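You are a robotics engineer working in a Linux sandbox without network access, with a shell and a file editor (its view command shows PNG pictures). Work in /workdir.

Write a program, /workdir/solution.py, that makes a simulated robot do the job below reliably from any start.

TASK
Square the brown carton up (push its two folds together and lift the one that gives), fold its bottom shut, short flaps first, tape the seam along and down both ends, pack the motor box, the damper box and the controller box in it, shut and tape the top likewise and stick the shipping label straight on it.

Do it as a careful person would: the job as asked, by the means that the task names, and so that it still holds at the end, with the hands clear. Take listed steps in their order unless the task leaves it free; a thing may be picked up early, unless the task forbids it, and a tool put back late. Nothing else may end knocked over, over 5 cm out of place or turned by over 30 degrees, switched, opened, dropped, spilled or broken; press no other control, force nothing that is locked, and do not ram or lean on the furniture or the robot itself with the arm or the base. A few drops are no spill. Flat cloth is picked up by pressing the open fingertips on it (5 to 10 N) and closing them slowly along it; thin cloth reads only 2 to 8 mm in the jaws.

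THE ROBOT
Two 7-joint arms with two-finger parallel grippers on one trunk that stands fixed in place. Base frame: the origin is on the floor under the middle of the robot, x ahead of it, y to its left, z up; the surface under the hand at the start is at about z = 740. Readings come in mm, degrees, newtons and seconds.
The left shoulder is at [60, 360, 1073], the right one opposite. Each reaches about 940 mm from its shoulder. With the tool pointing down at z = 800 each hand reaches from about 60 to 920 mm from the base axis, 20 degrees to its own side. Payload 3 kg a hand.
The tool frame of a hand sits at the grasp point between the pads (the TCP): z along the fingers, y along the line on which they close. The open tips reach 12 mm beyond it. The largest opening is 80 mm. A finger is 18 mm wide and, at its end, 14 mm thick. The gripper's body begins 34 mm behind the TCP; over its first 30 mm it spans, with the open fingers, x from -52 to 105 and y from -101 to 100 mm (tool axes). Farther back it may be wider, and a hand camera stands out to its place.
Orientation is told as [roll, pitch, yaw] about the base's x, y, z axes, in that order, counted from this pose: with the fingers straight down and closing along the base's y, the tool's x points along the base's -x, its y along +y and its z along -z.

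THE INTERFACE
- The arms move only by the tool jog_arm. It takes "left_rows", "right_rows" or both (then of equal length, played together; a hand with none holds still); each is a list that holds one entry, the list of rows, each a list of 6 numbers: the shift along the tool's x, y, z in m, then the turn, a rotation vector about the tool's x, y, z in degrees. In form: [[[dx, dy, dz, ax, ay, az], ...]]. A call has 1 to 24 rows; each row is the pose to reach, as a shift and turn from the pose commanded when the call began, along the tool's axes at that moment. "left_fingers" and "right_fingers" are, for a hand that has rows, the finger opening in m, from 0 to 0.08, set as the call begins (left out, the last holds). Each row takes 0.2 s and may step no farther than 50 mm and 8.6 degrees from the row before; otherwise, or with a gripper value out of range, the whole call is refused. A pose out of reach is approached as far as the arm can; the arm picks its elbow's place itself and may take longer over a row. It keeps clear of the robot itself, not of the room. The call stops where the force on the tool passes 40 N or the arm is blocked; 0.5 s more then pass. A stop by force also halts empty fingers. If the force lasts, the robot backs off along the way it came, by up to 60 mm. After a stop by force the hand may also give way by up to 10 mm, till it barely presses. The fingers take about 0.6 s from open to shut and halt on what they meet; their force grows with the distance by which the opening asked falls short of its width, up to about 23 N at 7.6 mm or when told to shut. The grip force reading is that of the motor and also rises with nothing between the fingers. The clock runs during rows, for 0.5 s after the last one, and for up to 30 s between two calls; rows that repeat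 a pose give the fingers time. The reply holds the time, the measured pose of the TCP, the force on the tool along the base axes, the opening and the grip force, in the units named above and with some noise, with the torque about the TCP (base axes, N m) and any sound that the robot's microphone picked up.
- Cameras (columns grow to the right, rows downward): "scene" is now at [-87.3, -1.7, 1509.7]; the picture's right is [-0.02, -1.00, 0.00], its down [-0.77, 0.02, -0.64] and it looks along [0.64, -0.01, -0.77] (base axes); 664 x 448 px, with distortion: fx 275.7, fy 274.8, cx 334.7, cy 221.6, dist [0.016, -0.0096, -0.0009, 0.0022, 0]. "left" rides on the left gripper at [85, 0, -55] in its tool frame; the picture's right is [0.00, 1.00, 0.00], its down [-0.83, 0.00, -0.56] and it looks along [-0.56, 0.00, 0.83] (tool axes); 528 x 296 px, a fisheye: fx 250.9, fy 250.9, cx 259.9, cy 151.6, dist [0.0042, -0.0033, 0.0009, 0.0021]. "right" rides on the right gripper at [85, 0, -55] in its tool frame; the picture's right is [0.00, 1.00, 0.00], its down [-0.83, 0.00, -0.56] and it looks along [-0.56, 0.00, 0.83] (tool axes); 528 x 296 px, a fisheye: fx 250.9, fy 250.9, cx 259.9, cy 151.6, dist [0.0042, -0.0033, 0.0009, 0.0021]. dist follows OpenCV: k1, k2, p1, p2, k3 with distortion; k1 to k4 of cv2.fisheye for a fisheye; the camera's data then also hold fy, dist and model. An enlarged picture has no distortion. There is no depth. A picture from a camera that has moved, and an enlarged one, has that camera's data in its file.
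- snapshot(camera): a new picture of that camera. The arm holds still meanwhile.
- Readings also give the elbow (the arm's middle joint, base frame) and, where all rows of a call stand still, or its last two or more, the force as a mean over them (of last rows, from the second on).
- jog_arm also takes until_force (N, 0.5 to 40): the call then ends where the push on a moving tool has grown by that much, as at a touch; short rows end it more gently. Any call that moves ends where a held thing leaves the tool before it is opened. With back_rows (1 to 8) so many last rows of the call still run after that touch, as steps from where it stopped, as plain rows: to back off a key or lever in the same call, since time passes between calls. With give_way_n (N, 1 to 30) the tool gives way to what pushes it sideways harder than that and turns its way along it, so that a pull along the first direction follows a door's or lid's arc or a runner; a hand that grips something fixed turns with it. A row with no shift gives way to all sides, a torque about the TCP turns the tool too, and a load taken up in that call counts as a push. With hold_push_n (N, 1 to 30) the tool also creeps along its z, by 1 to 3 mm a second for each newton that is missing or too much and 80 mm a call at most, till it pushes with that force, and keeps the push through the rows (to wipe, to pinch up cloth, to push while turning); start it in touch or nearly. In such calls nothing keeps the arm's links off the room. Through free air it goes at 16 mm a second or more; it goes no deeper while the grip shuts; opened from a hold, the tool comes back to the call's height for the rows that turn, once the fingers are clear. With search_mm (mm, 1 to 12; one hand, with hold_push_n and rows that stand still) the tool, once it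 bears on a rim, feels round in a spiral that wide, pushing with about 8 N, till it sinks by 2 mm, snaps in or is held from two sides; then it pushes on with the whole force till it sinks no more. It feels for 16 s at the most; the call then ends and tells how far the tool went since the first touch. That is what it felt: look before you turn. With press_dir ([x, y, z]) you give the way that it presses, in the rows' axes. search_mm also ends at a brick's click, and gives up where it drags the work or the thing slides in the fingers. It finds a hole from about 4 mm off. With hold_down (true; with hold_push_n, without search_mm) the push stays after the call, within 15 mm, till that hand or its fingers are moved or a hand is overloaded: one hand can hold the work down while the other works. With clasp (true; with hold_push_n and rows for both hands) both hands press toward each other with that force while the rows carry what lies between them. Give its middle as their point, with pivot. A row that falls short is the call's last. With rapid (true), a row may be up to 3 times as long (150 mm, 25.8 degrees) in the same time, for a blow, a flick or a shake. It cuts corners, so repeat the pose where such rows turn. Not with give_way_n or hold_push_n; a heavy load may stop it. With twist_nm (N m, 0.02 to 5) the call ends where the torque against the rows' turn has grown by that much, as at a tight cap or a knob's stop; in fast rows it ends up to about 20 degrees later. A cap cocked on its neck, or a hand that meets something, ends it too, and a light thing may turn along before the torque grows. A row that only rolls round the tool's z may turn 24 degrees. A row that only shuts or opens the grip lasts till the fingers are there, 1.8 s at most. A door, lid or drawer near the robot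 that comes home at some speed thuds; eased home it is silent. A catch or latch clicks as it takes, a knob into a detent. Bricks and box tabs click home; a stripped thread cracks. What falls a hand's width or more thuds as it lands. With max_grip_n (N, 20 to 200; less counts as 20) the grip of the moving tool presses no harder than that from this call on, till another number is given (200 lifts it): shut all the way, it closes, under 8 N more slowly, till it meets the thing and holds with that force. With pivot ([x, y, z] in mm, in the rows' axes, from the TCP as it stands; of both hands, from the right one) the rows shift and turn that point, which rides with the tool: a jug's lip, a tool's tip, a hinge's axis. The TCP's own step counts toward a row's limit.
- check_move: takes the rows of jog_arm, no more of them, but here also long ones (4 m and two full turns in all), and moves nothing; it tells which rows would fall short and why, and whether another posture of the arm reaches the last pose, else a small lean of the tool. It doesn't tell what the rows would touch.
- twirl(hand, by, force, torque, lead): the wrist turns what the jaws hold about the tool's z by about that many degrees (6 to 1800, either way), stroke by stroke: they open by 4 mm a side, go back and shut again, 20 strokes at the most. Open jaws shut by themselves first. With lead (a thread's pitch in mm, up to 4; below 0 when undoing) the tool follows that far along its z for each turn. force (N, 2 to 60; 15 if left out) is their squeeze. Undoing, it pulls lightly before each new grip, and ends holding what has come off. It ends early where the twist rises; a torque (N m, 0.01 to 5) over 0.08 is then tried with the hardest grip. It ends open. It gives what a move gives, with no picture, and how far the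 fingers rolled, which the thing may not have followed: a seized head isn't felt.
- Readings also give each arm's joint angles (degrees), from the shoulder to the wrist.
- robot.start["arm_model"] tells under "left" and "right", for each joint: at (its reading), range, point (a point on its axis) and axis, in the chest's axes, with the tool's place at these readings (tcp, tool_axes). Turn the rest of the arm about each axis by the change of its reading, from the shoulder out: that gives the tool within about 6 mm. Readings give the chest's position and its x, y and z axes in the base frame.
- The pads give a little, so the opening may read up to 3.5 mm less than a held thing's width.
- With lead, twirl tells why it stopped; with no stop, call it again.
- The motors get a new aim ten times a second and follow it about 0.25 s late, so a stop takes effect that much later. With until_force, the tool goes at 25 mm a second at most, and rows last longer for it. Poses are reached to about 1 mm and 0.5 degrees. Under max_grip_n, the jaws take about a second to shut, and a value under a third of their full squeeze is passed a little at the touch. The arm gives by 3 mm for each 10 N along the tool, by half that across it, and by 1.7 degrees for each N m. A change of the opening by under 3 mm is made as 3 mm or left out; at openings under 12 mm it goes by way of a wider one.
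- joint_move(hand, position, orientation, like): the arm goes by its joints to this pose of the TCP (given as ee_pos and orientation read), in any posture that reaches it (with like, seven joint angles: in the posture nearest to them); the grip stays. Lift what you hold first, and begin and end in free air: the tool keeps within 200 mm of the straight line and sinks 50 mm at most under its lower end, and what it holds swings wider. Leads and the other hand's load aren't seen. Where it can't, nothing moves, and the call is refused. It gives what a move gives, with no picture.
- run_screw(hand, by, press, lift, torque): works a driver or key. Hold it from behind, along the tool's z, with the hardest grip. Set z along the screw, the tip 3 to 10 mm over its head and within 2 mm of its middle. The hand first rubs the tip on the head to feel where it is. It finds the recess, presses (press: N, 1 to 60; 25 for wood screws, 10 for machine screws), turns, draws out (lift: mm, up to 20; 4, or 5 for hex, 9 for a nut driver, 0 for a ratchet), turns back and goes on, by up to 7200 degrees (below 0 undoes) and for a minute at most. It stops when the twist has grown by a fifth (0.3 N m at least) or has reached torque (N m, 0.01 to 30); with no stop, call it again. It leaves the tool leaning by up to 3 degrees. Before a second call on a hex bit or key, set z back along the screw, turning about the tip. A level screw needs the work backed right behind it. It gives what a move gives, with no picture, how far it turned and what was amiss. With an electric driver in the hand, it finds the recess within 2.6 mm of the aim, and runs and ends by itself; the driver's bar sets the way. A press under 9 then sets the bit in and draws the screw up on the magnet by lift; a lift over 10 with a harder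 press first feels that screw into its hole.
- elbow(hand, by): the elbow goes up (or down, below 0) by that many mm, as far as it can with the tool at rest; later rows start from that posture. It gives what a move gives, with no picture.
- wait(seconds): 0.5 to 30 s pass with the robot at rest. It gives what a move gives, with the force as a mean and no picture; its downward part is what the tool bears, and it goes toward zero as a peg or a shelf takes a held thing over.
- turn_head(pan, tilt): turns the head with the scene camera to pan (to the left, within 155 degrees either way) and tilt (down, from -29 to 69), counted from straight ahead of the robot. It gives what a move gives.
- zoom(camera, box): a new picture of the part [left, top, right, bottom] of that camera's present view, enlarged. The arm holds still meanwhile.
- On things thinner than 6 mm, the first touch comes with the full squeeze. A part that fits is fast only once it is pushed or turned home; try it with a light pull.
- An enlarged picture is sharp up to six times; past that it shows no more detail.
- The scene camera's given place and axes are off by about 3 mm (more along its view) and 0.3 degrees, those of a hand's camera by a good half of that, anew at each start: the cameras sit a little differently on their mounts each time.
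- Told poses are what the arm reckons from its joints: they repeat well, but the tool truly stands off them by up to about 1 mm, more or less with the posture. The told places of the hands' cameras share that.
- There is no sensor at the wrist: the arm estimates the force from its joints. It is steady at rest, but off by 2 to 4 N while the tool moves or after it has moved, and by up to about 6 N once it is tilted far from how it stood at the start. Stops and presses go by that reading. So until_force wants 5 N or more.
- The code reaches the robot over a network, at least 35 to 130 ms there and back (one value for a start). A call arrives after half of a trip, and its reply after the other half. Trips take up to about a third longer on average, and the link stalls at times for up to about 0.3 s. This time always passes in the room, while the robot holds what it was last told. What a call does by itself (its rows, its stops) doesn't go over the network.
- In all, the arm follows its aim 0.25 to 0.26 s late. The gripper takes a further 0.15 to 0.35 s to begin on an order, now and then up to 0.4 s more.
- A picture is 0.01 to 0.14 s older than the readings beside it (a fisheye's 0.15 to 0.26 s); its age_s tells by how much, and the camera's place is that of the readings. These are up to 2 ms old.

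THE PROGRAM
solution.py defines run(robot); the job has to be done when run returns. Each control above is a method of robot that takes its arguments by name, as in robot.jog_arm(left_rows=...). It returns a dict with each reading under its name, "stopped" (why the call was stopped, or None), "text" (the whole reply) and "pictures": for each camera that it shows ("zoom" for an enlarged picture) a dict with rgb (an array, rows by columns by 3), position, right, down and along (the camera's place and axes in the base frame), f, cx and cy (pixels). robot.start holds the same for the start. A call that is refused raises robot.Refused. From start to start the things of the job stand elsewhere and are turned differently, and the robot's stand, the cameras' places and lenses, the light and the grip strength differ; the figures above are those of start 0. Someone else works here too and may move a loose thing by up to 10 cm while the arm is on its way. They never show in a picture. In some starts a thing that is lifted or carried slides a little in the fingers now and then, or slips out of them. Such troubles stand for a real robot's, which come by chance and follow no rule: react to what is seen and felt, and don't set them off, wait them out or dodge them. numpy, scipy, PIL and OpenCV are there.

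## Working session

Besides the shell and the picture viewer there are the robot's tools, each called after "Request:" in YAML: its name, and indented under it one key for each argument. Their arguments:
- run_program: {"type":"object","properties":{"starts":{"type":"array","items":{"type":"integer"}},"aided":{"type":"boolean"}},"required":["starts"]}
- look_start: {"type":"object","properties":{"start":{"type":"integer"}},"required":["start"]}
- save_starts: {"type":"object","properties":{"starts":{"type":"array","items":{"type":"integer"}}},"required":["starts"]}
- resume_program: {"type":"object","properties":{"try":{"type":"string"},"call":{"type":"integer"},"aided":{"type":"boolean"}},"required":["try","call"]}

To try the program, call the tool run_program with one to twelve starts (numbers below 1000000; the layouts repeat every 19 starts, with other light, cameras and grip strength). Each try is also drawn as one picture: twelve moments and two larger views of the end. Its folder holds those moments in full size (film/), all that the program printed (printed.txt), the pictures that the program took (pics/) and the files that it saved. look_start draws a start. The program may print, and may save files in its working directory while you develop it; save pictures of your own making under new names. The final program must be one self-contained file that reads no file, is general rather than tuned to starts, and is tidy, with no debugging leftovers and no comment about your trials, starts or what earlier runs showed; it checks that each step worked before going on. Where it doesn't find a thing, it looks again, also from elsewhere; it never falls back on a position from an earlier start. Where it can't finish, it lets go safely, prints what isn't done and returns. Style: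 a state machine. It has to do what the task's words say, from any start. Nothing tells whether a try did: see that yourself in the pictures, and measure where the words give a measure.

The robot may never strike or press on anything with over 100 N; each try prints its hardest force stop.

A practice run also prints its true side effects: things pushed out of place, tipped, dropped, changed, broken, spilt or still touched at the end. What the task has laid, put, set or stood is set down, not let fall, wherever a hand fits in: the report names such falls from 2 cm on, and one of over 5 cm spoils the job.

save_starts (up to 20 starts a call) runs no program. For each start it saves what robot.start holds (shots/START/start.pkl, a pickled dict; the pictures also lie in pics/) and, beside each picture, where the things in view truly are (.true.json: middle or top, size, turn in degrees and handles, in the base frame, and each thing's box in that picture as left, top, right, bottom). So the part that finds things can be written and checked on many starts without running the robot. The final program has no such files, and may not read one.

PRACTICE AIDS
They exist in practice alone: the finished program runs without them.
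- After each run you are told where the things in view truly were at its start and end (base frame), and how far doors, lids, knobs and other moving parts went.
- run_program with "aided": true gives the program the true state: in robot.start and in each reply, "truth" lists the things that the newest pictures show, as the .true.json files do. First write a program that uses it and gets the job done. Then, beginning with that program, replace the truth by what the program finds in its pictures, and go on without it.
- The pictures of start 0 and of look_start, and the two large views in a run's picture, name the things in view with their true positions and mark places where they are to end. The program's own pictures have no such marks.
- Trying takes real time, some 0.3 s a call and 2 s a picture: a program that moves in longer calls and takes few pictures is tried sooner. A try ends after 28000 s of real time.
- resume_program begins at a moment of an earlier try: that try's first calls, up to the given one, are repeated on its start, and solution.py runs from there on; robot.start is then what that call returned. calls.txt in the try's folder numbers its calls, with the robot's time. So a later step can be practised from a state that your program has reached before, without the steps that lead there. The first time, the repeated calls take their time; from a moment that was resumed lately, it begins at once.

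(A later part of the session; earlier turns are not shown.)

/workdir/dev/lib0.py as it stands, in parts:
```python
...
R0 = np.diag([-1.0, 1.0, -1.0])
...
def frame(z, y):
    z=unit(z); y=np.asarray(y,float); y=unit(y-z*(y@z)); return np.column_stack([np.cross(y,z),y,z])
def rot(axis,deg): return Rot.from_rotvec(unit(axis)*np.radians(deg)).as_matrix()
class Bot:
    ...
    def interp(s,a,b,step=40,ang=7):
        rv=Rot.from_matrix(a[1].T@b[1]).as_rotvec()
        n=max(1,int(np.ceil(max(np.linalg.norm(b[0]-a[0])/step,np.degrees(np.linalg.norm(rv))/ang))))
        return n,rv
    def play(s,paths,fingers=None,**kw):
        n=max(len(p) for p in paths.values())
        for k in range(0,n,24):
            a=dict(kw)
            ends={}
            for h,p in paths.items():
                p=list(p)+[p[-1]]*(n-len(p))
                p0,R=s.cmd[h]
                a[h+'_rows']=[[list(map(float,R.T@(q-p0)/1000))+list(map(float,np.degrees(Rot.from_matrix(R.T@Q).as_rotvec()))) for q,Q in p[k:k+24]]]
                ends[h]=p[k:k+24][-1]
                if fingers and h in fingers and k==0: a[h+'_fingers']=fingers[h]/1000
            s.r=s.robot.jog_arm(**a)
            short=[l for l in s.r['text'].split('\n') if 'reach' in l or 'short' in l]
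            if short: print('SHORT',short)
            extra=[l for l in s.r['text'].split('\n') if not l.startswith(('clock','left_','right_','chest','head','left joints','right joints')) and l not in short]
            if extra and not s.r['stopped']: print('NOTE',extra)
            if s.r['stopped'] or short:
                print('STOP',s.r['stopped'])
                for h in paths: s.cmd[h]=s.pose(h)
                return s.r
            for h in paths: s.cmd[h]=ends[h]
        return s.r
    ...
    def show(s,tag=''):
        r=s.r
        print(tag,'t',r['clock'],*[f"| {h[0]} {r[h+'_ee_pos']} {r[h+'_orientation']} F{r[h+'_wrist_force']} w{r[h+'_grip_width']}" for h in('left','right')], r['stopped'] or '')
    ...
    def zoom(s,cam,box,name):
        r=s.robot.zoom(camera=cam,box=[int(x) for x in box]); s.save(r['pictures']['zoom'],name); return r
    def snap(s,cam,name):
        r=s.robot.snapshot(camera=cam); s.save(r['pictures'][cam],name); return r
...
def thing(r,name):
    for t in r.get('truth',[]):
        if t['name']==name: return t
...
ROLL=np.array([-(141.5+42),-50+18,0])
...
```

View /workdir/tmp/a.png

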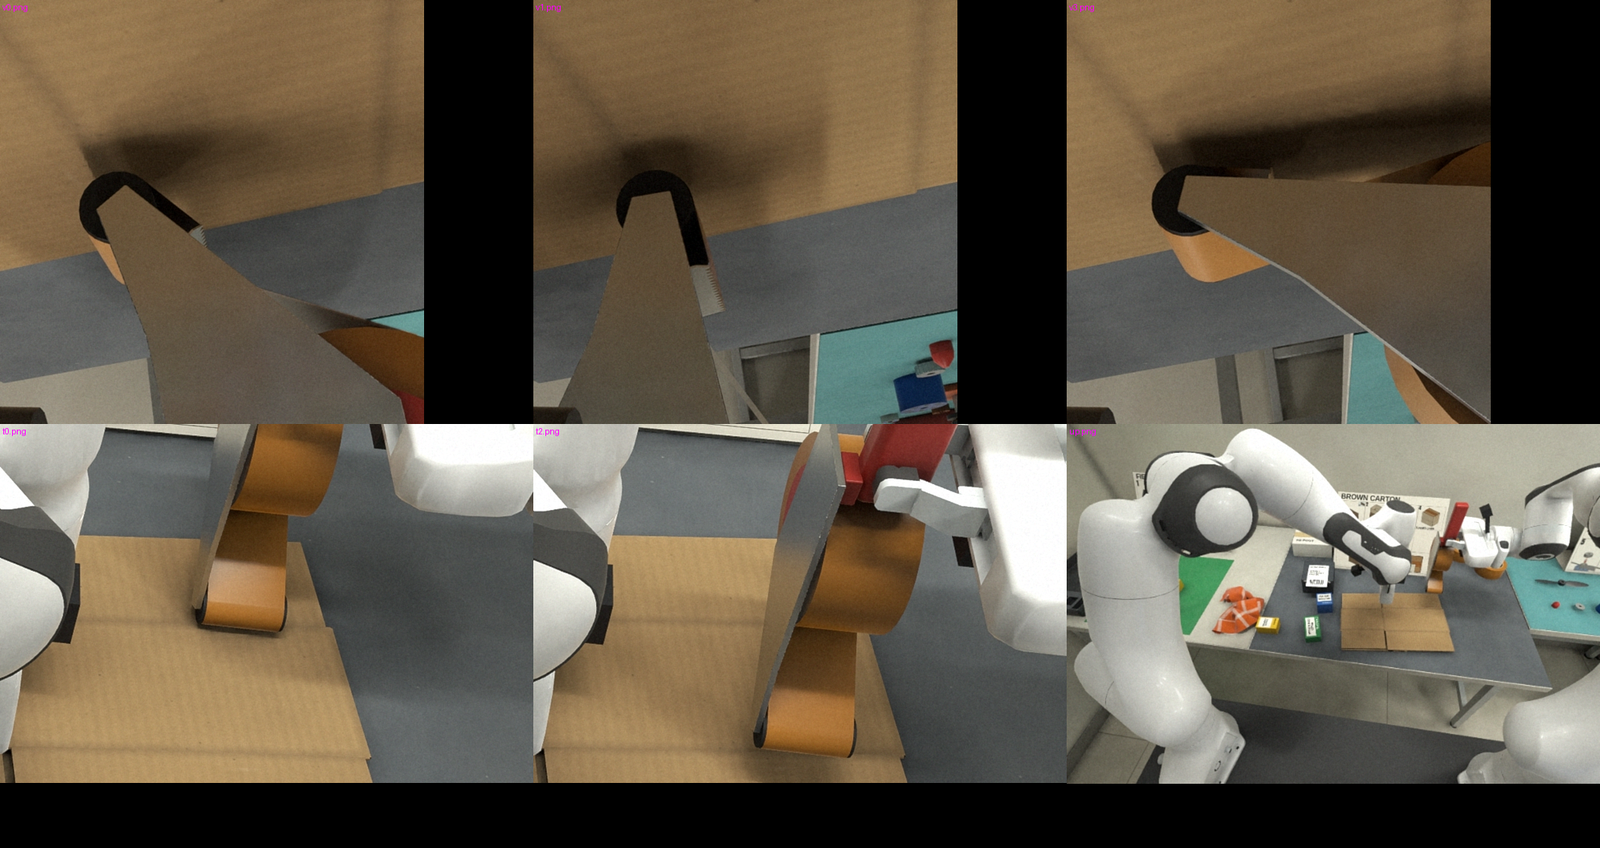

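View /workdir/tmp/b.png

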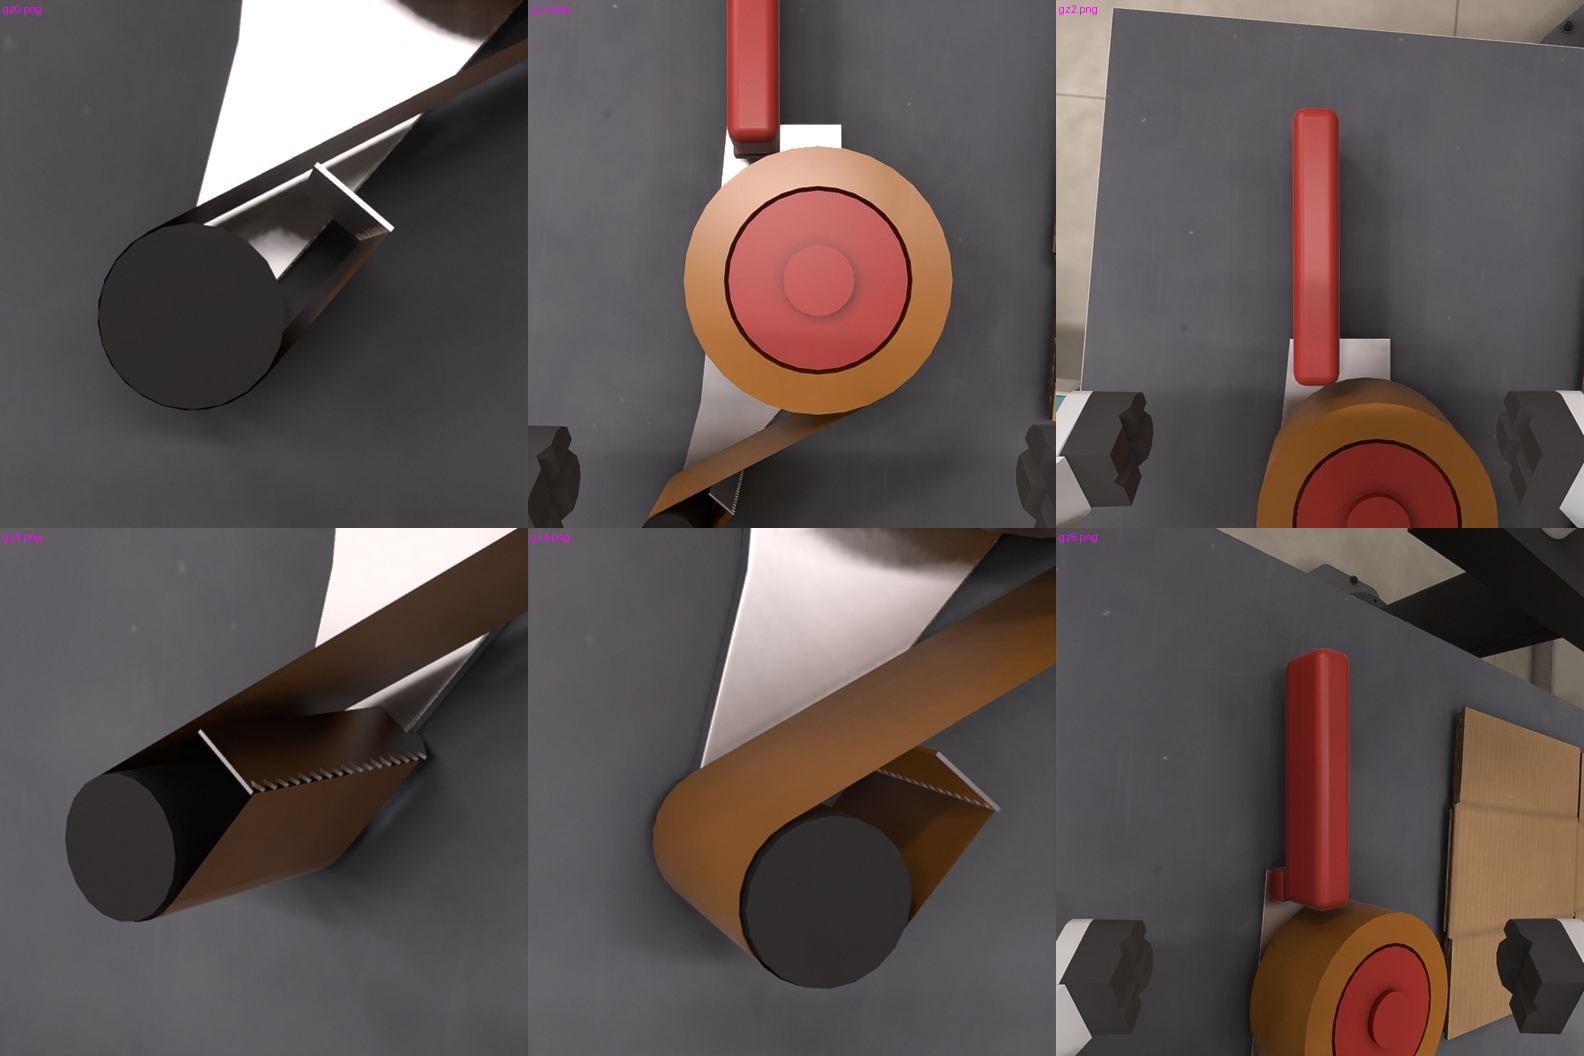

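```bash
cd /workdir; cat >> dev/lib0.py <<'EOF'
def go(b,left=None,right=None,step=40,ang=7,fingers=None,**kw):
    W={h:list(w) for h,w in (('left',left),('right',right)) if w is not None}
    n=max(len(w) for w in W.values()); paths={h:[] for h in W}; cur={h:b.cmd[h] for h in W}
    for i in range(n):
        T={h:W[h][min(i,len(W[h])-1)] for h in W}
        T={h:(np.array(t[0],float),cur[h][1] if t[1] is None else t[1]) for h,t in T.items()}
        m=max(b.interp(cur[h],T[h],step,ang)[0] for h in W)
        for h in W:
            a=cur[h]; rv=b.interp(a,T[h])[1]
            paths[h]+=[(a[0]+(T[h][0]-a[0])*k/m,a[1]@Rot.from_rotvec(rv*k/m).as_matrix()) for k in range(1,m+1)]
        cur=T
    return b.play(paths,fingers,**kw)
def sd(a): return np.sin(np.radians(a))
def cd(a): return np.cos(np.radians(a))
def at(P,R,off): return np.array(P,float)-R@np.array(off,float),R
def FF(b,tag=''):
    print(tag,'t',b.r['clock'],'FL',b.r['left_wrist_force'],'FR',b.r['right_wrist_force'])
def st(b,tag='',cam='scene'):
    r=b.robot.snapshot(camera=cam); s=[]
    for t in r.get('truth',[]):
        if t['name']=='brown carton': s.append(f"C{[int(x) for x in t['centre']]} yaw{t['yaw']:.0f} tilt{t['tilt']}")
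        elif 'now' in t and 'carton' in t['name']: s.append(''.join(w[0] if w!='bottom' else 'B' for w in t['name'][13:].split())+f"={t['now']:.0f}")
    print(tag,'FL',b.r['left_wrist_force'],'FR',b.r['right_wrist_force'],' '.join(sorted(s)))
    return r
EOF
cat > dev/t.py <<'EOF'
def run(robot):
    b=Bot(robot)
    c=thing(robot.start,'brown carton'); C=np.array([*c['centre'][:2],740.]); u=np.array([cd(c['yaw']),sd(c['yaw']),0]); v=np.cross(Z,u)
    P=lambda a,z,w=0: C+a*u+z*Z+w*v
    def L(a,t,z=1.5):
        R=frame(-Z*cd(t)+u*sd(t),v); return at(P(a,z+18*sd(t)),R,[-9,0,12])
    def Rr(a,z,t=10):
        R=frame(-Z*cd(t)-u*sd(t),-u); return at(P(a,z),R,[0,-40,12])
    go(b,left=[L(-122,0,150),L(-122,0,20)],right=[Rr(275,150),Rr(275,20)],fingers={'left':60,'right':80})
    go(b,left=[L(-122,0),L(-111,0)],right=[Rr(275,3.5),Rr(262,3.5)],step=8); st(b,'touch')
    go(b,right=[Rr(232,3.5)],step=4); st(b,'push')
    def arc(th,pre,dz): return Rr(110+150*cd(th)-pre,3.5+150*sd(th)-5+dz-0)
    go(b,right=[arc(*a) for a in ((6,28,-3),(10,24,-2),(15,16,0),(20,12,0),(30,8,0))],step=6); st(b,30)
    go(b,left=[L(-113,10),L(-114,22)],right=[arc(45,4,-2),arc(60,0,-4)],step=10); st(b,60)
    go(b,right=[arc(70,-2,-6),arc(78,-3,-8)],step=6); st(b,78)
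    go(b,left=[L(-140,22,10),L(-200,10,150)]); st(b,'left away')
    def top(th,t,pr=3):
        R=frame(-Z*cd(t)-u*sd(t),-u); return at(P(110+150*cd(th)+3-80*cd(10),7+150*sd(th)-pr),R,[0,40,12])
    go(b,right=[top(85,10),top(90,8)],step=6); st(b,90)
    go(b,right=[top(100,0),top(110,-5)],step=6); st(b,110)
    go(b,right=[top(120,-5),top(130,-5)],step=6); st(b,130)
    go(b,right=[top(140,-5)],step=6); st(b,140)
    go(b,right=[top(a,-5,1) for a in (130,120,110,100)],step=6); st(b,100)
    p,R=b.cmd['right']; go(b,right=[(p+60*Z,R)],step=10); st(b,'rel')
    b.r=robot.wait(seconds=5); st(b,'later')
EOF
cat dev/lib0.py dev/t.py > solution.py
```

```text
(no output)
```

Request:
run_program:
  starts: [5]
  aided: true

```text
start 5: the program ran to its end; ended at 38 s after 27 calls; force stops 1, the hardest at 40 N; side effects: ship label feed is still touched; picture: runs/016_start5/film.png
truly, at the start (base frame, mm): brown carton middle [605.0, -264.0, 742.0], turned -85.0 degrees; motor box middle [489.0, -48.0, 765.0], turned 121.0 degrees; brown carton inside top [561.0, -268.0, 818.0], turned -85.0 degrees; damper box middle [478.0, 47.0, 757.0], turned 40.0 degrees; controller box middle [583.0, 98.0, 755.0], turned 84.0 degrees; shipping label middle [697.0, -33.0, 815.0], turned -106.0 degrees; brown carton back bottom flap middle [529.0, -421.0, 751.0], turned to 0.0 degrees (shut 90.0, open 0.0); brown carton back wall middle [618.0, -414.0, 751.0], turned to 178.0 degrees (shut 90.0, open 0.0); brown carton front bottom flap middle [517.0, -272.0, 742.0], turned to 0.0 degrees (shut 90.0, open 0.0); landing cloth middle [545.0, 239.0, 760.0], its own corners [[571.0, 339.0, 741.0], [606.0, 260.0, 756.0], [576.0, 188.0, 782.0], [428.0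, 276.0, 741.0]], 23% lying open; brown carton left bottom flap middle [518.0, -236.0, 748.0], turned to 0.0 degrees (shut 90.0, open 0.0); brown carton back top flap middle [706.0, -406.0, 751.0], turned to 0.0 degrees (shut 90.0, open 0.0); brown carton left wall middle [603.0, -229.0, 748.0], turned to 2.0 degrees (shut 90.0, open 0.0); brown carton front top flap middle [694.0, -257.0, 742.0], turned to 0.0 degrees (shut 90.0, open 0.0); label feeder middle [723.0, -40.0, 777.0], turned -106.0 degrees; brown carton left top flap middle [687.0, -222.0, 748.0], turned to 0.0 degrees (shut 90.0, open 0.0)
truly, at the end (base frame, mm): brown carton middle [597.0, -232.0, 742.0], turned -85.0 degrees; motor box middle [489.0, -48.0, 765.0], turned 121.0 degrees; brown carton inside top [553.0, -236.0, 818.0], turned -85.0 degrees; damper box middle [478.0, 47.0, 757.0], turned 40.0 degrees; controller box middle [583.0, 98.0, 755.0], turned 84.0 degrees; shipping label middle [693.0, -15.0, 815.0], turned -116.0 degrees; brown carton left wall middle [593.0, -190.0, 775.0], turned to 23.4 degrees (shut 90.0, open 0.0); brown carton left bottom flap middle [509.0, -198.0, 775.0], turned to 0.0 degrees (shut 90.0, open 0.0); brown carton left top flap middle [678.0, -182.0, 775.0], turned to 0.0 degrees (shut 90.0, open 0.0); brown carton front bottom flap middle [509.0, -240.0, 742.0], turned to 0.1 degrees (shut 90.0, open 0.0); brown carton front top flap middle [686.0, -224.0, 742.0], turned to 0.2 degrees (shut 90.0, open 0.0); label feeder middle [717.0, -26.0, 777.0], turned -116.0 degrees; brown carton back wall middle [610.0, -369.0, 805.0], turned to 156.6 degrees (shut 90.0, open 0.0); brown carton back top flap middle [698.0, -361.0, 805.0], turned to 0.0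 degrees (shut 90.0, open 0.0); brown carton back bottom flap middle [522.0, -377.0, 805.0], turned to 0.0 degrees (shut 90.0, open 0.0); brown carton right bottom flap middle [529.0, -418.0, 772.0], turned to -0.0 degrees (shut 90.0, open 0.0)
truly, parts that move: brown carton back bottom flap turns from 90 (shut) to 0 (open) degrees: 0 at the start, 0 to 0 on the way, 0 at the end; brown carton back wall turns from 90 (shut) to 0 (open) degrees: 178 at the start, 103.5 to 178 on the way, 156.6 at the end; brown carton front bottom flap turns from 90 (shut) to 0 (open) degrees: 0 at the start, 0 to 0.1 on the way, 0.1 at the end; brown carton left bottom flap turns from 90 (shut) to 0 (open) degrees: 0 at the start, 0 to 0 on the way, 0 at the end; brown carton back top flap turns from 90 (shut) to 0 (open) degrees: 0 at the start, 0 to 0 on the way, 0 at the end; brown carton left wall turns from 90 (shut) to 0 (open) degrees: 2 at the start, 2 to 76.5 on the way, 23.4 at the end; brown carton front top flap turns from 90 (shut) to 0 (open) degrees: 0 at the start, 0 to 0.2 on the way, 0.2 at the end; brown carton left top flap turns from 90 (shut) to 0 (open) degrees: 0 at the start, 0 to 0 on the way, 0 at the end
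touch FL [1.1, 1.3, 1.1] FR [-2.4, -5.0, 10.1] C[605, -264, 742] yaw-85 tilt0 bBf=0 btf=0 bw=178 fBf=0 ftf=0 lBf=0 ltf=0 lw=2
push FL [-2.7, 22.1, 4.7] FR [1.1, -29.9, 0.4] C[604, -252, 743] yaw-85 tilt0 bBf=0 btf=0 bw=178 fBf=0 ftf=0 lBf=0 ltf=0 lw=2
30 FL [0.1, 10.0, -0.2] FR [0.4, -8.2, -0.4] C[604, -259, 743] yaw-85 tilt0 bBf=0 btf=0 bw=151 fBf=0 ftf=0 lBf=0 ltf=0 lw=29 rBf=-0
60 FL [0.5, -3.2, 1.8] FR [1.4, -8.5, 7.1] C[602, -263, 747] yaw-85 tilt3 bBf=0 btf=0 bw=120 fBf=0 ftf=0 lBf=0 ltf=0 lw=60 rBf=-0 rw=60
78 FL [-3.7, 0.3, 3.9] FR [-2.7, -13.7, 17.4] C[602, -263, 748] yaw-84 tilt3 bBf=0 btf=0 bw=104 fBf=0 ftf=0 lBf=0 ltf=0 lw=76 rBf=-0 rw=76
STOP stopped in row 3 (left hand): the force on the tool passed its limit at 40 N (the readings are from after the stop); the commanded pose is now the measured one
left away FL [-0.7, 0.5, 0.4] FR [0.6, 0.4, 2.0] C[597, -232, 742] yaw-85 tilt0 bBf=0 btf=0 bw=157 fBf=0 ftf=0 lBf=0 ltf=0 lw=23 rBf=-0
NOTE ['stops so far: 1, the hardest at 40 N']
90 FL [-1.8, -2.2, 0.3] FR [0.4, -1.7, 0.0] C[597, -232, 742] yaw-85 tilt0 bBf=0 btf=0 bw=157 fBf=0 ftf=0 lBf=0 ltf=0 lw=23 rBf=-0
NOTE ['stops so far: 1, the hardest at 40 N']
110 FL [-1.8, -1.5, 1.5] FR [0.7, -0.5, 0.5] C[597, -232, 742] yaw-85 tilt0 bBf=0 btf=0 bw=157 fBf=0 ftf=0 lBf=0 ltf=0 lw=23 rBf=-0
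NOTE ['stops so far: 1, the hardest at 40 N']
130 FL [-1.2, -1.2, 0.9] FR [-0.4, 0.5, 1.2] C[597, -232, 742] yaw-85 tilt0 bBf=0 btf=0 bw=157 fBf=0 ftf=0 lBf=0 ltf=0 lw=23 rBf=-0
NOTE ['stops so far: 1, the hardest at 40 N']
140 FL [-1.4, -1.2, 1.2] FR [0.5, -0.4, 1.1] C[597, -232, 742] yaw-85 tilt0 bBf=0 btf=0 bw=157 fBf=0 ftf=0 lBf=0 ltf=0 lw=23 rBf=-0
NOTE ['stops so far: 1, the hardest at 40 N']
100 FL [-1.5, -1.1, 1.7] FR [-0.7, 2.5, 0.8] C[597, -232, 742] yaw-85 tilt0 bBf=0 btf=0 bw=157 fBf=0 ftf=0 lBf=0 ltf=0 lw=23 rBf=-0
NOTE ['stops so far: 1, the hardest at 40 N']
rel FL [-1.0, -1.8, 1.5] FR [-1.2, 1.1, -0.9] C[597, -232, 742] yaw-85 tilt0 bBf=0 btf=0 bw=157 fBf=0 ftf=0 lBf=0 ltf=0 lw=23 rBf=-0
later FL [-1.2, -1.3, 1.7] FR [-1.3, 1.2, -0.9] C[597, -232, 742] yaw-85 tilt0 bBf=0 btf=0 bw=157 fBf=0 ftf=0 lBf=0 ltf=0 lw=23 rBf=-0
```

```bash
cd /workdir; cut -c1-110 runs/016_start5/calls.txt; python - <<'EOF'
s=open('/workdir/dev/t.py').read()
a=s.index("    go(b,left=[L(-122,0,150)"); e=s.index("    go(b,left=[L(-140,22,10)")
s=s[:a]+s[e:]
s=s.replace("c=thing(robot.start,'brown carton');","c=dict(centre=[602,-263],yaw=-84.5);")
s=s.replace("L(-140,22,10),L(-200,10,150)","L(-125,22,20),L(-160,22,100),L(-230,10,200)")
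open('/workdir/dev/t.py','w').write(s)
EOF
cat dev/lib0.py dev/t.py > solution.py
```

```text
1 4.0 s jog_arm
2 5.5 s jog_arm
3 5.8 s snapshot
4 7.9 s jog_arm
5 8.2 s snapshot
6 11.8 s jog_arm
7 11.8 s snapshot
8 14.0 s jog_arm
9 14.0 s snapshot
10 16.2 s jog_arm
11 16.3 s snapshot
12 17.4 s jog_arm
13 17.4 s snapshot
14 19.4 s jog_arm
15 19.4 s snapshot
16 22.0 s jog_arm
17 22.1 s snapshot
18 24.7 s jog_arm
19 24.7 s snapshot
20 26.3 s jog_arm
21 26.4 s snapshot
22 30.9 s jog_arm
23 31.0 s snapshot
24 32.8 s jog_arm
25 32.8 s snapshot
26 38.4 s wait
27 38.4 s snapshot
```

View /workdir/runs/016_start5/film.png

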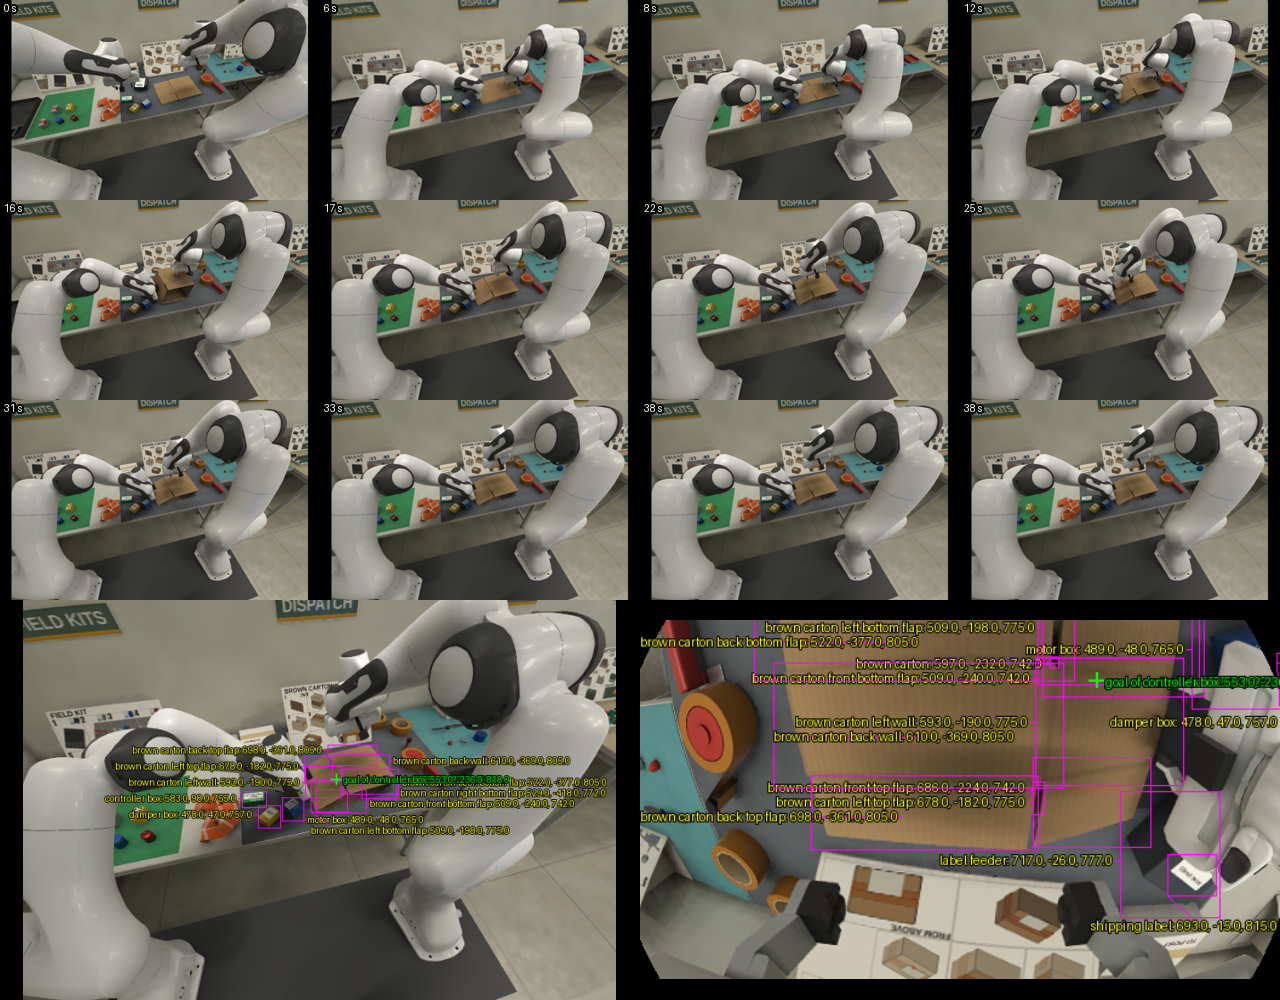

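Request:
resume_program:
  try: "016_start5"
  call: 10
  aided: true

```text
start 5: the program ran to its end; ended at 40 s after 16 calls; force stops 1, the hardest at 40 N; side effects: none; picture: runs/017_start5/film.png
truly, at the start (base frame, mm): brown carton middle [605.0, -264.0, 742.0], turned -85.0 degrees; motor box middle [489.0, -48.0, 765.0], turned 121.0 degrees; brown carton inside top [561.0, -268.0, 818.0], turned -85.0 degrees; damper box middle [478.0, 47.0, 757.0], turned 40.0 degrees; controller box middle [583.0, 98.0, 755.0], turned 84.0 degrees; shipping label middle [697.0, -33.0, 815.0], turned -106.0 degrees; brown carton back bottom flap middle [529.0, -421.0, 751.0], turned to 0.0 degrees (shut 90.0, open 0.0); brown carton back wall middle [618.0, -414.0, 751.0], turned to 178.0 degrees (shut 90.0, open 0.0); brown carton front bottom flap middle [517.0, -272.0, 742.0], turned to 0.0 degrees (shut 90.0, open 0.0); landing cloth middle [545.0, 239.0, 760.0], its own corners [[571.0, 339.0, 741.0], [606.0, 260.0, 756.0], [576.0, 188.0, 782.0], [428.0, 276.0, 741.0]], 23% lying open; brown carton left bottom flap middle [518.0, -236.0, 748.0], turned to 0.0 degrees (shut 90.0, open 0.0); brown carton back top flap middle [706.0, -406.0, 751.0], turned to 0.0 degrees (shut 90.0, open 0.0); brown carton left wall middle [603.0, -229.0, 748.0], turned to 2.0 degrees (shut 90.0, open 0.0); brown carton front top flap middle [694.0, -257.0, 742.0], turned to 0.0 degrees (shut 90.0, open 0.0); label feeder middle [723.0, -40.0, 777.0], turned -106.0 degrees; brown carton left top flap middle [687.0, -222.0, 748.0], turned to 0.0 degrees (shut 90.0, open 0.0)
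truly, at the end (base frame, mm): brown carton middle [593.0, -278.0, 742.0], turned -89.0 degrees; motor box middle [489.0, -48.0, 765.0], turned 121.0 degrees; brown carton inside top [549.0, -279.0, 818.0], turned -89.0 degrees; damper box middle [478.0, 47.0, 757.0], turned 40.0 degrees; controller box middle [583.0, 98.0, 755.0], turned 84.0 degrees; shipping label middle [694.0, -22.0, 815.0], turned -112.0 degrees; brown carton back wall middle [594.0, -295.0, 895.0], turned to 96.3 degrees (shut 90.0, open 0.0); brown carton back top flap middle [683.0, -292.0, 895.0], turned to -1.3 degrees (shut 90.0, open 0.0); brown carton back bottom flap middle [505.0, -297.0, 895.0], turned to 0.0 degrees (shut 90.0, open 0.0); brown carton right wall middle [596.0, -398.0, 818.0], turned to 83.7 degrees (shut 90.0, open 0.0); brown carton right bottom flap middle [512.0, -400.0, 818.0], turned to 0.0 degrees (shut 90.0, open 0.0); brown carton left wall middle [591.0, -175.0, 818.0], turned to 83.7 degrees (shut 90.0, open 0.0); brown carton left top flap middle [676.0, -173.0, 818.0], turned to 1.6 degrees (shut 90.0, open 0.0); brown carton left bottom flap middle [506.0, -177.0, 818.0], turned to 0.0 degrees (shut 90.0, open 0.0); label feeder middle [718.0, -31.0, 777.0], turned -112.0 degrees; brown carton front top flap middle [682.0, -276.0, 743.0], turned to 1.3 degrees (shut 90.0, open 0.0)
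truly, parts that move: brown carton back bottom flap turns from 90 (shut) to 0 (open) degrees: 0 at the start, 0 to 0 on the way, 0 at the end; brown carton back wall turns from 90 (shut) to 0 (open) degrees: 178 at the start, 45 to 178 on the way, 96.3 at the end; brown carton front bottom flap turns from 90 (shut) to 0 (open) degrees: 0 at the start, 0 to 2.2 on the way, 1.2 at the end; brown carton left bottom flap turns from 90 (shut) to 0 (open) degrees: 0 at the start, 0 to 0 on the way, 0 at the end; brown carton back top flap turns from 90 (shut) to 0 (open) degrees: 0 at the start, -3.4 to 0 on the way, -1.3 at the end; brown carton left wall turns from 90 (shut) to 0 (open) degrees: 2 at the start, 2 to 135 on the way, 83.7 at the end; brown carton front top flap turns from 90 (shut) to 0 (open) degrees: 0 at the start, 0 to 1.5 on the way, 1.3 at the end; brown carton left top flap turns from 90 (shut) to 0 (open) degrees: 0 at the start, 0 to 6.9 on the way, 1.6 at the end
left away FL [-0.1, -2.2, -0.7] FR [-2.7, -7.2, 19.1] C[602, -263, 742] yaw-84 tilt0 bBf=0 btf=0 bw=106 fBf=0 ftf=0 lBf=0 ltf=0 lw=74 rBf=-0 rw=74
90 FL [-0.8, -1.9, -0.9] FR [-3.9, -4.2, 33.2] C[602, -263, 742] yaw-84 tilt0 bBf=0 btf=0 bw=89 fBf=0 ftf=0 lBf=0 ltf=0 lw=91 rBf=-0 rw=91
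110 FL [-0.8, -1.2, -0.4] FR [3.6, 1.7, 10.6] C[602, -263, 742] yaw-84 tilt0 bBf=0 btf=0 bw=68 fBf=0 ftf=0 lBf=0 ltf=0 lw=112 rBf=-0
130 FL [-1.0, -1.2, -0.2] FR [-1.1, -1.3, 2.9] C[600, -269, 744] yaw-86 tilt2 bBf=0 btf=-2 bw=45 fBf=2 ftf=0 ltf=6 lw=135 rBf=-0 rtf=-0 rw=135
STOP stopped in row 5 (right hand): the force on the tool passed its limit at 40 N (the readings are from after the stop); the commanded pose is now the measured one
140 FL [-0.5, -0.3, 0.2] FR [-2.6, -2.2, 4.8] C[597, -266, 743] yaw-88 tilt2 bBf=0 btf=-3 bw=45 fBf=2 ftf=0 ltf=7 lw=135 rBf=0 rtf=-0 rw=135
NOTE ['stops so far: 1, the hardest at 40 N']
100 FL [-0.4, -0.8, 0.3] FR [-2.9, 1.9, 6.9] C[593, -278, 743] yaw-89 tilt2 bBf=0 btf=-1 bw=80 fBf=1 ftf=2 lBf=0 ltf=2 lw=100 rBf=0 rw=100
NOTE ['stops so far: 1, the hardest at 40 N']
rel FL [-0.6, -0.3, 0.1] FR [0.8, 0.9, 0.3] C[593, -278, 742] yaw-89 tilt0 bBf=0 btf=-1 bw=96 ftf=1 lBf=0 ltf=2 lw=84 rBf=0 rw=84
later FL [-0.5, -0.4, 0.3] FR [0.7, 1.0, 0.4] C[593, -278, 742] yaw-89 tilt0 bBf=0 btf=-1 bw=96 ftf=1 lBf=0 ltf=2 lw=84 rBf=0 rw=84
```

```bash
cd /workdir; tail -3 runs/017_start5/calls.txt; cat > dev/t.py <<'EOF'
def run(robot):
    b=Bot(robot)
    C=np.array([593,-278,740.]); u=np.array([cd(-89),sd(-89),0]); v=np.cross(Z,u)
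    P=lambda a,z,w=0: C+a*u+z*Z+w*v
    go(b,right=[([560,-520,1000],R0)])
    r=robot.snapshot(camera='right'); g=thing(r,'red tape gun'); print(g)
    RL=frame(-Z*cd(20)+u*sd(20),v)
    go(b,left=[at(P(-200,230),RL,[9,0,12]),at(P(-50,190),RL,[9,0,12]),at(P(-50,165),RL,[9,0,12])],fingers={'left':60})
    go(b,left=[at(P(-50,153),RL,[9,0,12])],step=4); st(b,'hold')
    def F(a,t):
        R=frame(-Z*cd(t)+v*sd(t),-u if 0 else u*-1)
        R=frame(-Z*cd(t)+v*sd(t),u)
        return at(P(70,153-55*sd(a)+3.5*cd(a),-50.5-55*cd(a)-3.5*sd(a)),R,[0,0,12])
    RV=frame(-Z,-u)
    def F(a):
        return at(P(90,153-45*sd(a)+3.5*cd(a),-50.5-45*cd(a)-3.5*sd(a)),RV,[-9,0,12])
    p,R=F(0)
    go(b,right=[(p+60*Z,R),(p+8*Z,R)],fingers={'right':0})
    go(b,right=[F(a) for a in (0,20,40,60)],step=8); st(b,60)
    go(b,right=[(p+8*Z-40*v,R)],step=20); st(b,'rel')
    go(b,right=[(p+8*Z,R)]+[F(a) for a in (0,20,40,60,75,88)],step=8); st(b,88)
    go(b,right=[(F(88)[0]-50*v,R),(p+30*Z-50*v,R)],step=20); st(b,'rel')
    G=np.array(g['centre'],float); gx=np.array([cd(g['yaw']),sd(g['yaw']),0]); gy=np.cross(Z,gx)
    RG=frame(-Z,gy); q=G-42*gx-18*gy
    go(b,right=[(p+80*Z-50*v,R),(q+200*Z,RG),(q+40*Z,RG)],fingers={'right':50})
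    go(b,right=[(q,RG)],step=15); go(b,right=[(q,RG)],fingers={'right':0}); go(b,right=[(q+100*Z,RG)],step=20); b.show()
EOF
cat dev/lib0.py dev/t.py > solution.py
```

```text
24 34.0 s snapshot
25 39.6 s wait
26 39.7 s snapshot
```

Request:
resume_program:
  try: "017_start5"
  call: 25
  aided: true

```text
start 5: the program ran to its end; ended at 65 s after 18 calls; force stops 1, the hardest at 40 N; side effects: ship carton back is still touched; ship gun is still touched; picture: runs/018_start5/film.png
truly, at the start (base frame, mm): brown carton middle [605.0, -264.0, 742.0], turned -85.0 degrees; motor box middle [489.0, -48.0, 765.0], turned 121.0 degrees; brown carton inside top [561.0, -268.0, 818.0], turned -85.0 degrees; damper box middle [478.0, 47.0, 757.0], turned 40.0 degrees; controller box middle [583.0, 98.0, 755.0], turned 84.0 degrees; shipping label middle [697.0, -33.0, 815.0], turned -106.0 degrees; brown carton back bottom flap middle [529.0, -421.0, 751.0], turned to 0.0 degrees (shut 90.0, open 0.0); brown carton back wall middle [618.0, -414.0, 751.0], turned to 178.0 degrees (shut 90.0, open 0.0); brown carton front bottom flap middle [517.0, -272.0, 742.0], turned to 0.0 degrees (shut 90.0, open 0.0); landing cloth middle [545.0, 239.0, 760.0], its own corners [[571.0, 339.0, 741.0], [606.0, 260.0, 756.0], [576.0, 188.0, 782.0], [428.0, 276.0, 741.0]], 23% lying open; brown carton left bottom flap middle [518.0, -236.0, 748.0], turned to 0.0 degrees (shut 90.0, open 0.0); brown carton back top flap middle [706.0, -406.0, 751.0], turned to 0.0 degrees (shut 90.0, open 0.0); brown carton left wall middle [603.0, -229.0, 748.0], turned to 2.0 degrees (shut 90.0, open 0.0); brown carton front top flap middle [694.0, -257.0, 742.0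], turned to 0.0 degrees (shut 90.0, open 0.0); label feeder middle [723.0, -40.0, 777.0], turned -106.0 degrees; brown carton left top flap middle [687.0, -222.0, 748.0], turned to 0.0 degrees (shut 90.0, open 0.0)
truly, at the end (base frame, mm): brown carton middle [611.0, -269.0, 742.0], turned -79.0 degrees; motor box middle [489.0, -48.0, 765.0], turned 121.0 degrees; damper box middle [478.0, 47.0, 757.0], turned 40.0 degrees; controller box middle [583.0, 98.0, 755.0], turned 84.0 degrees; shipping label middle [694.0, -22.0, 815.0], turned -112.0 degrees; brown carton back wall middle [615.0, -292.0, 894.0], turned to 98.8 degrees (shut 90.0, open 0.0); red tape gun middle [603.0, -655.0, 868.0], turned 11.0 degrees; brown carton back bottom flap middle [531.0, -308.0, 878.0], turned to 23.5 degrees (shut 90.0, open 0.0); brown carton left wall middle [592.0, -171.0, 818.0], turned to 81.2 degrees (shut 90.0, open 0.0); brown carton back top flap middle [702.0, -275.0, 894.0], turned to -1.1 degrees (shut 90.0, open 0.0); brown carton left bottom flap middle [508.0, -187.0, 818.0], turned to 0.0 degrees (shut 90.0, open 0.0); brown carton left top flap middle [675.0, -156.0, 818.0], turned to 1.5 degrees (shut 90.0, open 0.0); brown carton right wall middle [634.0, -390.0, 818.0], turned to 81.2 degrees (shut 90.0, open 0.0); brown carton front bottom flap middle [523.0, -286.0, 742.0], turned to 1.2 degrees (shut 90.0, open 0.0); brown carton front top flap middle [698.0, -253.0, 743.0], turned to 1.2 degrees (shut 90.0, open 0.0); brown carton right bottom flap middle [551.0, -407.0, 817.0], turned to -1.4 degrees (shut 90.0, open 0.0)
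truly, parts that move: brown carton back bottom flap turns from 90 (shut) to 0 (open) degrees: 0 at the start, 0 to 50.3 on the way, 23.5 at the end; brown carton back wall turns from 90 (shut) to 0 (open) degrees: 178 at the start, 45 to 178 on the way, 98.8 at the end; brown carton front bottom flap turns from 90 (shut) to 0 (open) degrees: 0 at the start, 0 to 2.2 on the way, 1.2 at the end; brown carton left bottom flap turns from 90 (shut) to 0 (open) degrees: 0 at the start, 0 to 0 on the way, 0 at the end; brown carton back top flap turns from 90 (shut) to 0 (open) degrees: 0 at the start, -3.4 to 0 on the way, -1.1 at the end; brown carton left wall turns from 90 (shut) to 0 (open) degrees: 2 at the start, 2 to 135 on the way, 81.2 at the end; brown carton front top flap turns from 90 (shut) to 0 (open) degrees: 0 at the start, 0 to 1.5 on the way, 1.2 at the end; brown carton left top flap turns from 90 (shut) to 0 (open) degrees: 0 at the start, 0 to 6.9 on the way, 1.5 at the end
NOTE ['stops so far: 1, the hardest at 40 N']
{'name': 'red tape gun', 'centre': [603.0, -654.0, 769.0], 'size': [307.0, 125.0, 58.0], 'yaw': 11.0, 'tilt': 0, 'foot_top_z': [740.0, 798.0], 'handles': [[514.0, -689.0, 769.0]]}
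NOTE ['stops so far: 1, the hardest at 40 N']
NOTE ['stops so far: 1, the hardest at 40 N']
hold FL [-0.6, -0.6, 7.2] FR [-0.6, 1.6, 1.1] C[593, -278, 742] yaw-89 tilt0 bBf=0 btf=-1 bw=97 fBf=1 ftf=1 lBf=0 ltf=2 lw=83 rBf=0 rtf=-0 rw=83
NOTE ['stops so far: 1, the hardest at 40 N']
NOTE ['stops so far: 1, the hardest at 40 N']
60 FL [0.2, -1.4, 5.5] FR [-6.2, 0.7, 5.9] C[599, -276, 742] yaw-86 tilt0 bBf=47 btf=-1 bw=97 fBf=1 ftf=1 lBf=0 ltf=2 lw=83 rBf=-4 rtf=-0 rw=83
NOTE ['stops so far: 1, the hardest at 40 N']
rel FL [1.3, -1.1, 5.8] FR [0.3, 0.8, 0.5] C[599, -276, 742] yaw-86 tilt0 bBf=21 btf=-1 bw=97 fBf=1 ftf=1 lBf=0 ltf=2 lw=83 rBf=-1 rtf=-0 rw=83
NOTE ['stops so far: 1, the hardest at 40 N']
88 FL [1.2, -0.4, 5.9] FR [-6.8, -1.2, 5.0] C[611, -270, 742] yaw-79 tilt0 bBf=50 btf=-1 bw=98 fBf=1 ftf=1 lBf=0 ltf=2 lw=82 rBf=-6 rtf=-0 rw=82
NOTE ['stops so far: 1, the hardest at 40 N']
rel FL [1.3, -1.1, 5.2] FR [0.0, 0.6, 0.5] C[611, -270, 742] yaw-79 tilt0 bBf=24 btf=-1 bw=98 fBf=1 ftf=1 lBf=0 ltf=2 lw=82 rBf=-1 rtf=-0 rw=82
NOTE ['stops so far: 1, the hardest at 40 N']
NOTE ['stops so far: 1, the hardest at 40 N']
NOTE ['stops so far: 1, the hardest at 40 N']
NOTE ['stops so far: 1, the hardest at 40 N']
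 t 64.5 | l [593.4, -232.9, 910.0] [0.0, -20.2, -88.9] F[-0.7, -1.4, 6.0] w59.8 | r [566.1, -679.6, 868.9] [0.0, 0.7, 11.0] F[0.1, 0.5, -4.9] w21.8
```

```bash
cd /workdir; tail -2 runs/018_start5/calls.txt; sed -i "s/'left joints','right joints'))/'left joints','right joints','stops so far'))/" dev/lib0.py; cat > dev/t.py <<'EOF'
def run(robot):
    b=Bot(robot)
    C=np.array([611,-269,740.]); u=np.array([cd(-79),sd(-79),0]); v=np.cross(Z,u)
    P=lambda a,z,w=0: C+a*u+z*Z+w*v
    p,R=b.cmd['left']; go(b,left=[(p-5*Z,R)],step=3)
    th=81; n=u*sd(th)-Z*cd(th); up=u*cd(th)+Z*sd(th)
    def G(w,d,psi=0):
        R=frame(-up,-v); R=rot(up,psi)@R
        return at(P(110,3.5,w)+85*up+(3.5+12+d)*n,R,ROLL)
    go(b,right=[G(-30,60),G(-30,10)],step=30); st(b,'near')
    go(b,right=[G(-30,-3)],step=3); st(b,'touch')
    b.r=robot.wait(seconds=1)
    go(b,right=[G(35,-3)],step=5); st(b,'rolled')
    go(b,right=[G(50,40)],step=5); st(b,'off')
    scene_zoom2(b,P(130,80,0),100,'z0')
    p,R=b.cmd['right']; go(b,right=[(p+60*u+20*Z,R)],step=10); st(b,'off')
    b.snap('right','z1'); b.snap('scene','z2')
def scene_zoom2(b,P,half,name):
    c=b.robot.snapshot(camera='scene')['pictures']['scene']; d=np.array(P)-c['position']; z=d@c['along']
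    x=c['f']*(d@c['right'])/z+c['cx']; y=c['f']*(d@c['down'])/z+c['cy']; h=c['f']*half/z
    return b.zoom('scene',(max(0,x-1.48*h),max(0,y-h),min(663,x+1.48*h),min(447,y+h)),name)
EOF
cat dev/lib0.py dev/t.py > solution.py
```

```text
42 63.0 s jog_arm
43 64.5 s jog_arm
```

Request:
resume_program:
  try: "018_start5"
  call: 43
  aided: true

```text
start 5: the program ran to its end; ended at 81 s after 16 calls; force stops 0; side effects: ship carton back is still touched; ship gun is still touched; picture: runs/019_start5/film.png
truly, at the start (base frame, mm): brown carton middle [605.0, -264.0, 742.0], turned -85.0 degrees; motor box middle [489.0, -48.0, 765.0], turned 121.0 degrees; brown carton inside top [561.0, -268.0, 818.0], turned -85.0 degrees; damper box middle [478.0, 47.0, 757.0], turned 40.0 degrees; controller box middle [583.0, 98.0, 755.0], turned 84.0 degrees; shipping label middle [697.0, -33.0, 815.0], turned -106.0 degrees; brown carton back bottom flap middle [529.0, -421.0, 751.0], turned to 0.0 degrees (shut 90.0, open 0.0); brown carton back wall middle [618.0, -414.0, 751.0], turned to 178.0 degrees (shut 90.0, open 0.0); brown carton front bottom flap middle [517.0, -272.0, 742.0], turned to 0.0 degrees (shut 90.0, open 0.0); landing cloth middle [545.0, 239.0, 760.0], its own corners [[571.0, 339.0, 741.0], [606.0, 260.0, 756.0], [576.0, 188.0, 782.0], [428.0, 276.0, 741.0]], 23% lying open; brown carton left bottom flap middle [518.0, -236.0, 748.0], turned to 0.0 degrees (shut 90.0, open 0.0); brown carton back top flap middle [706.0, -406.0, 751.0], turned to 0.0 degrees (shut 90.0, open 0.0); brown carton left wall middle [603.0, -229.0, 748.0], turned to 2.0 degrees (shut 90.0, open 0.0); brown carton front top flap middle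 [694.0, -257.0, 742.0], turned to 0.0 degrees (shut 90.0, open 0.0); label feeder middle [723.0, -40.0, 777.0], turned -106.0 degrees; brown carton left top flap middle [687.0, -222.0, 748.0], turned to 0.0 degrees (shut 90.0, open 0.0)
truly, at the end (base frame, mm): brown carton middle [611.0, -269.0, 742.0], turned -79.0 degrees; motor box middle [489.0, -48.0, 765.0], turned 121.0 degrees; damper box middle [478.0, 47.0, 757.0], turned 40.0 degrees; controller box middle [583.0, 98.0, 755.0], turned 84.0 degrees; shipping label middle [694.0, -22.0, 815.0], turned -112.0 degrees; brown carton back wall middle [615.0, -293.0, 893.0], turned to 99.5 degrees (shut 90.0, open 0.0); red tape gun middle [684.0, -640.0, 818.0], turned 101.0 degrees; brown carton back bottom flap middle [531.0, -309.0, 878.0], turned to 23.4 degrees (shut 90.0, open 0.0); brown carton left wall middle [592.0, -171.0, 818.0], turned to 80.5 degrees (shut 90.0, open 0.0); brown carton back top flap middle [702.0, -276.0, 894.0], turned to -1.1 degrees (shut 90.0, open 0.0); brown carton left bottom flap middle [508.0, -187.0, 818.0], turned to 0.0 degrees (shut 90.0, open 0.0); brown carton left top flap middle [675.0, -156.0, 818.0], turned to 1.5 degrees (shut 90.0, open 0.0); brown carton right wall middle [634.0, -390.0, 817.0], turned to 80.5 degrees (shut 90.0, open 0.0); brown carton front bottom flap middle [523.0, -285.0, 742.0], turned to 1.1 degrees (shut 90.0, open 0.0); spare tape roll middle [895.0, -705.0, 764.0], turned -90.0 degrees; brown carton right bottom flap middle [551.0, -407.0, 817.0], turned to -1.4 degrees (shut 90.0, open 0.0)
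truly, parts that move: brown carton back bottom flap turns from 90 (shut) to 0 (open) degrees: 0 at the start, 0 to 50.3 on the way, 23.4 at the end; brown carton back wall turns from 90 (shut) to 0 (open) degrees: 178 at the start, 96.3 to 178 on the way, 99.5 at the end; brown carton front bottom flap turns from 90 (shut) to 0 (open) degrees: 0 at the start, 0 to 1.2 on the way, 1.1 at the end; brown carton left bottom flap turns from 90 (shut) to 0 (open) degrees: 0 at the start, 0 to 0 on the way, 0 at the end; brown carton back top flap turns from 90 (shut) to 0 (open) degrees: 0 at the start, -1.3 to 0 on the way, -1.1 at the end; brown carton left wall turns from 90 (shut) to 0 (open) degrees: 2 at the start, 2 to 83.7 on the way, 80.5 at the end; brown carton front top flap turns from 90 (shut) to 0 (open) degrees: 0 at the start, 0 to 1.1 on the way, 1.1 at the end; brown carton left top flap turns from 90 (shut) to 0 (open) degrees: 0 at the start, 0 to 1.6 on the way, 1.5 at the end
near FL [0.0, -1.7, 12.0] FR [0.8, -0.9, -3.2] C[610, -269, 742] yaw-79 tilt0 bBf=24 btf=-1 bw=99 fBf=1 lBf=0 ltf=2 lw=81 rBf=-1 rw=81
touch FL [-1.2, 0.9, 12.6] FR [0.5, -4.4, -5.5] C[610, -269, 742] yaw-79 tilt0 bBf=24 btf=-1 bw=99 fBf=1 lBf=0 ltf=2 lw=81 rBf=-1 rw=81
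rolled FL [-1.7, 1.5, 12.9] FR [-0.8, -4.9, -3.7] C[611, -269, 742] yaw-79 tilt0 bBf=24 btf=-1 bw=99 fBf=1 lBf=0 ltf=2 lw=81 rBf=-1 rw=81
off FL [0.2, -1.4, 12.1] FR [-0.3, 0.9, -2.4] C[611, -269, 742] yaw-79 tilt0 bBf=23 btf=-1 bw=100 fBf=1 lBf=0 ltf=2 lw=80 rBf=-1 rw=80
off FL [0.1, -1.5, 11.9] FR [0.4, 0.8, -4.3] C[611, -269, 742] yaw-79 tilt0 bBf=23 btf=-1 bw=100 fBf=1 lBf=0 ltf=2 lw=80 rBf=-1 rw=80
```

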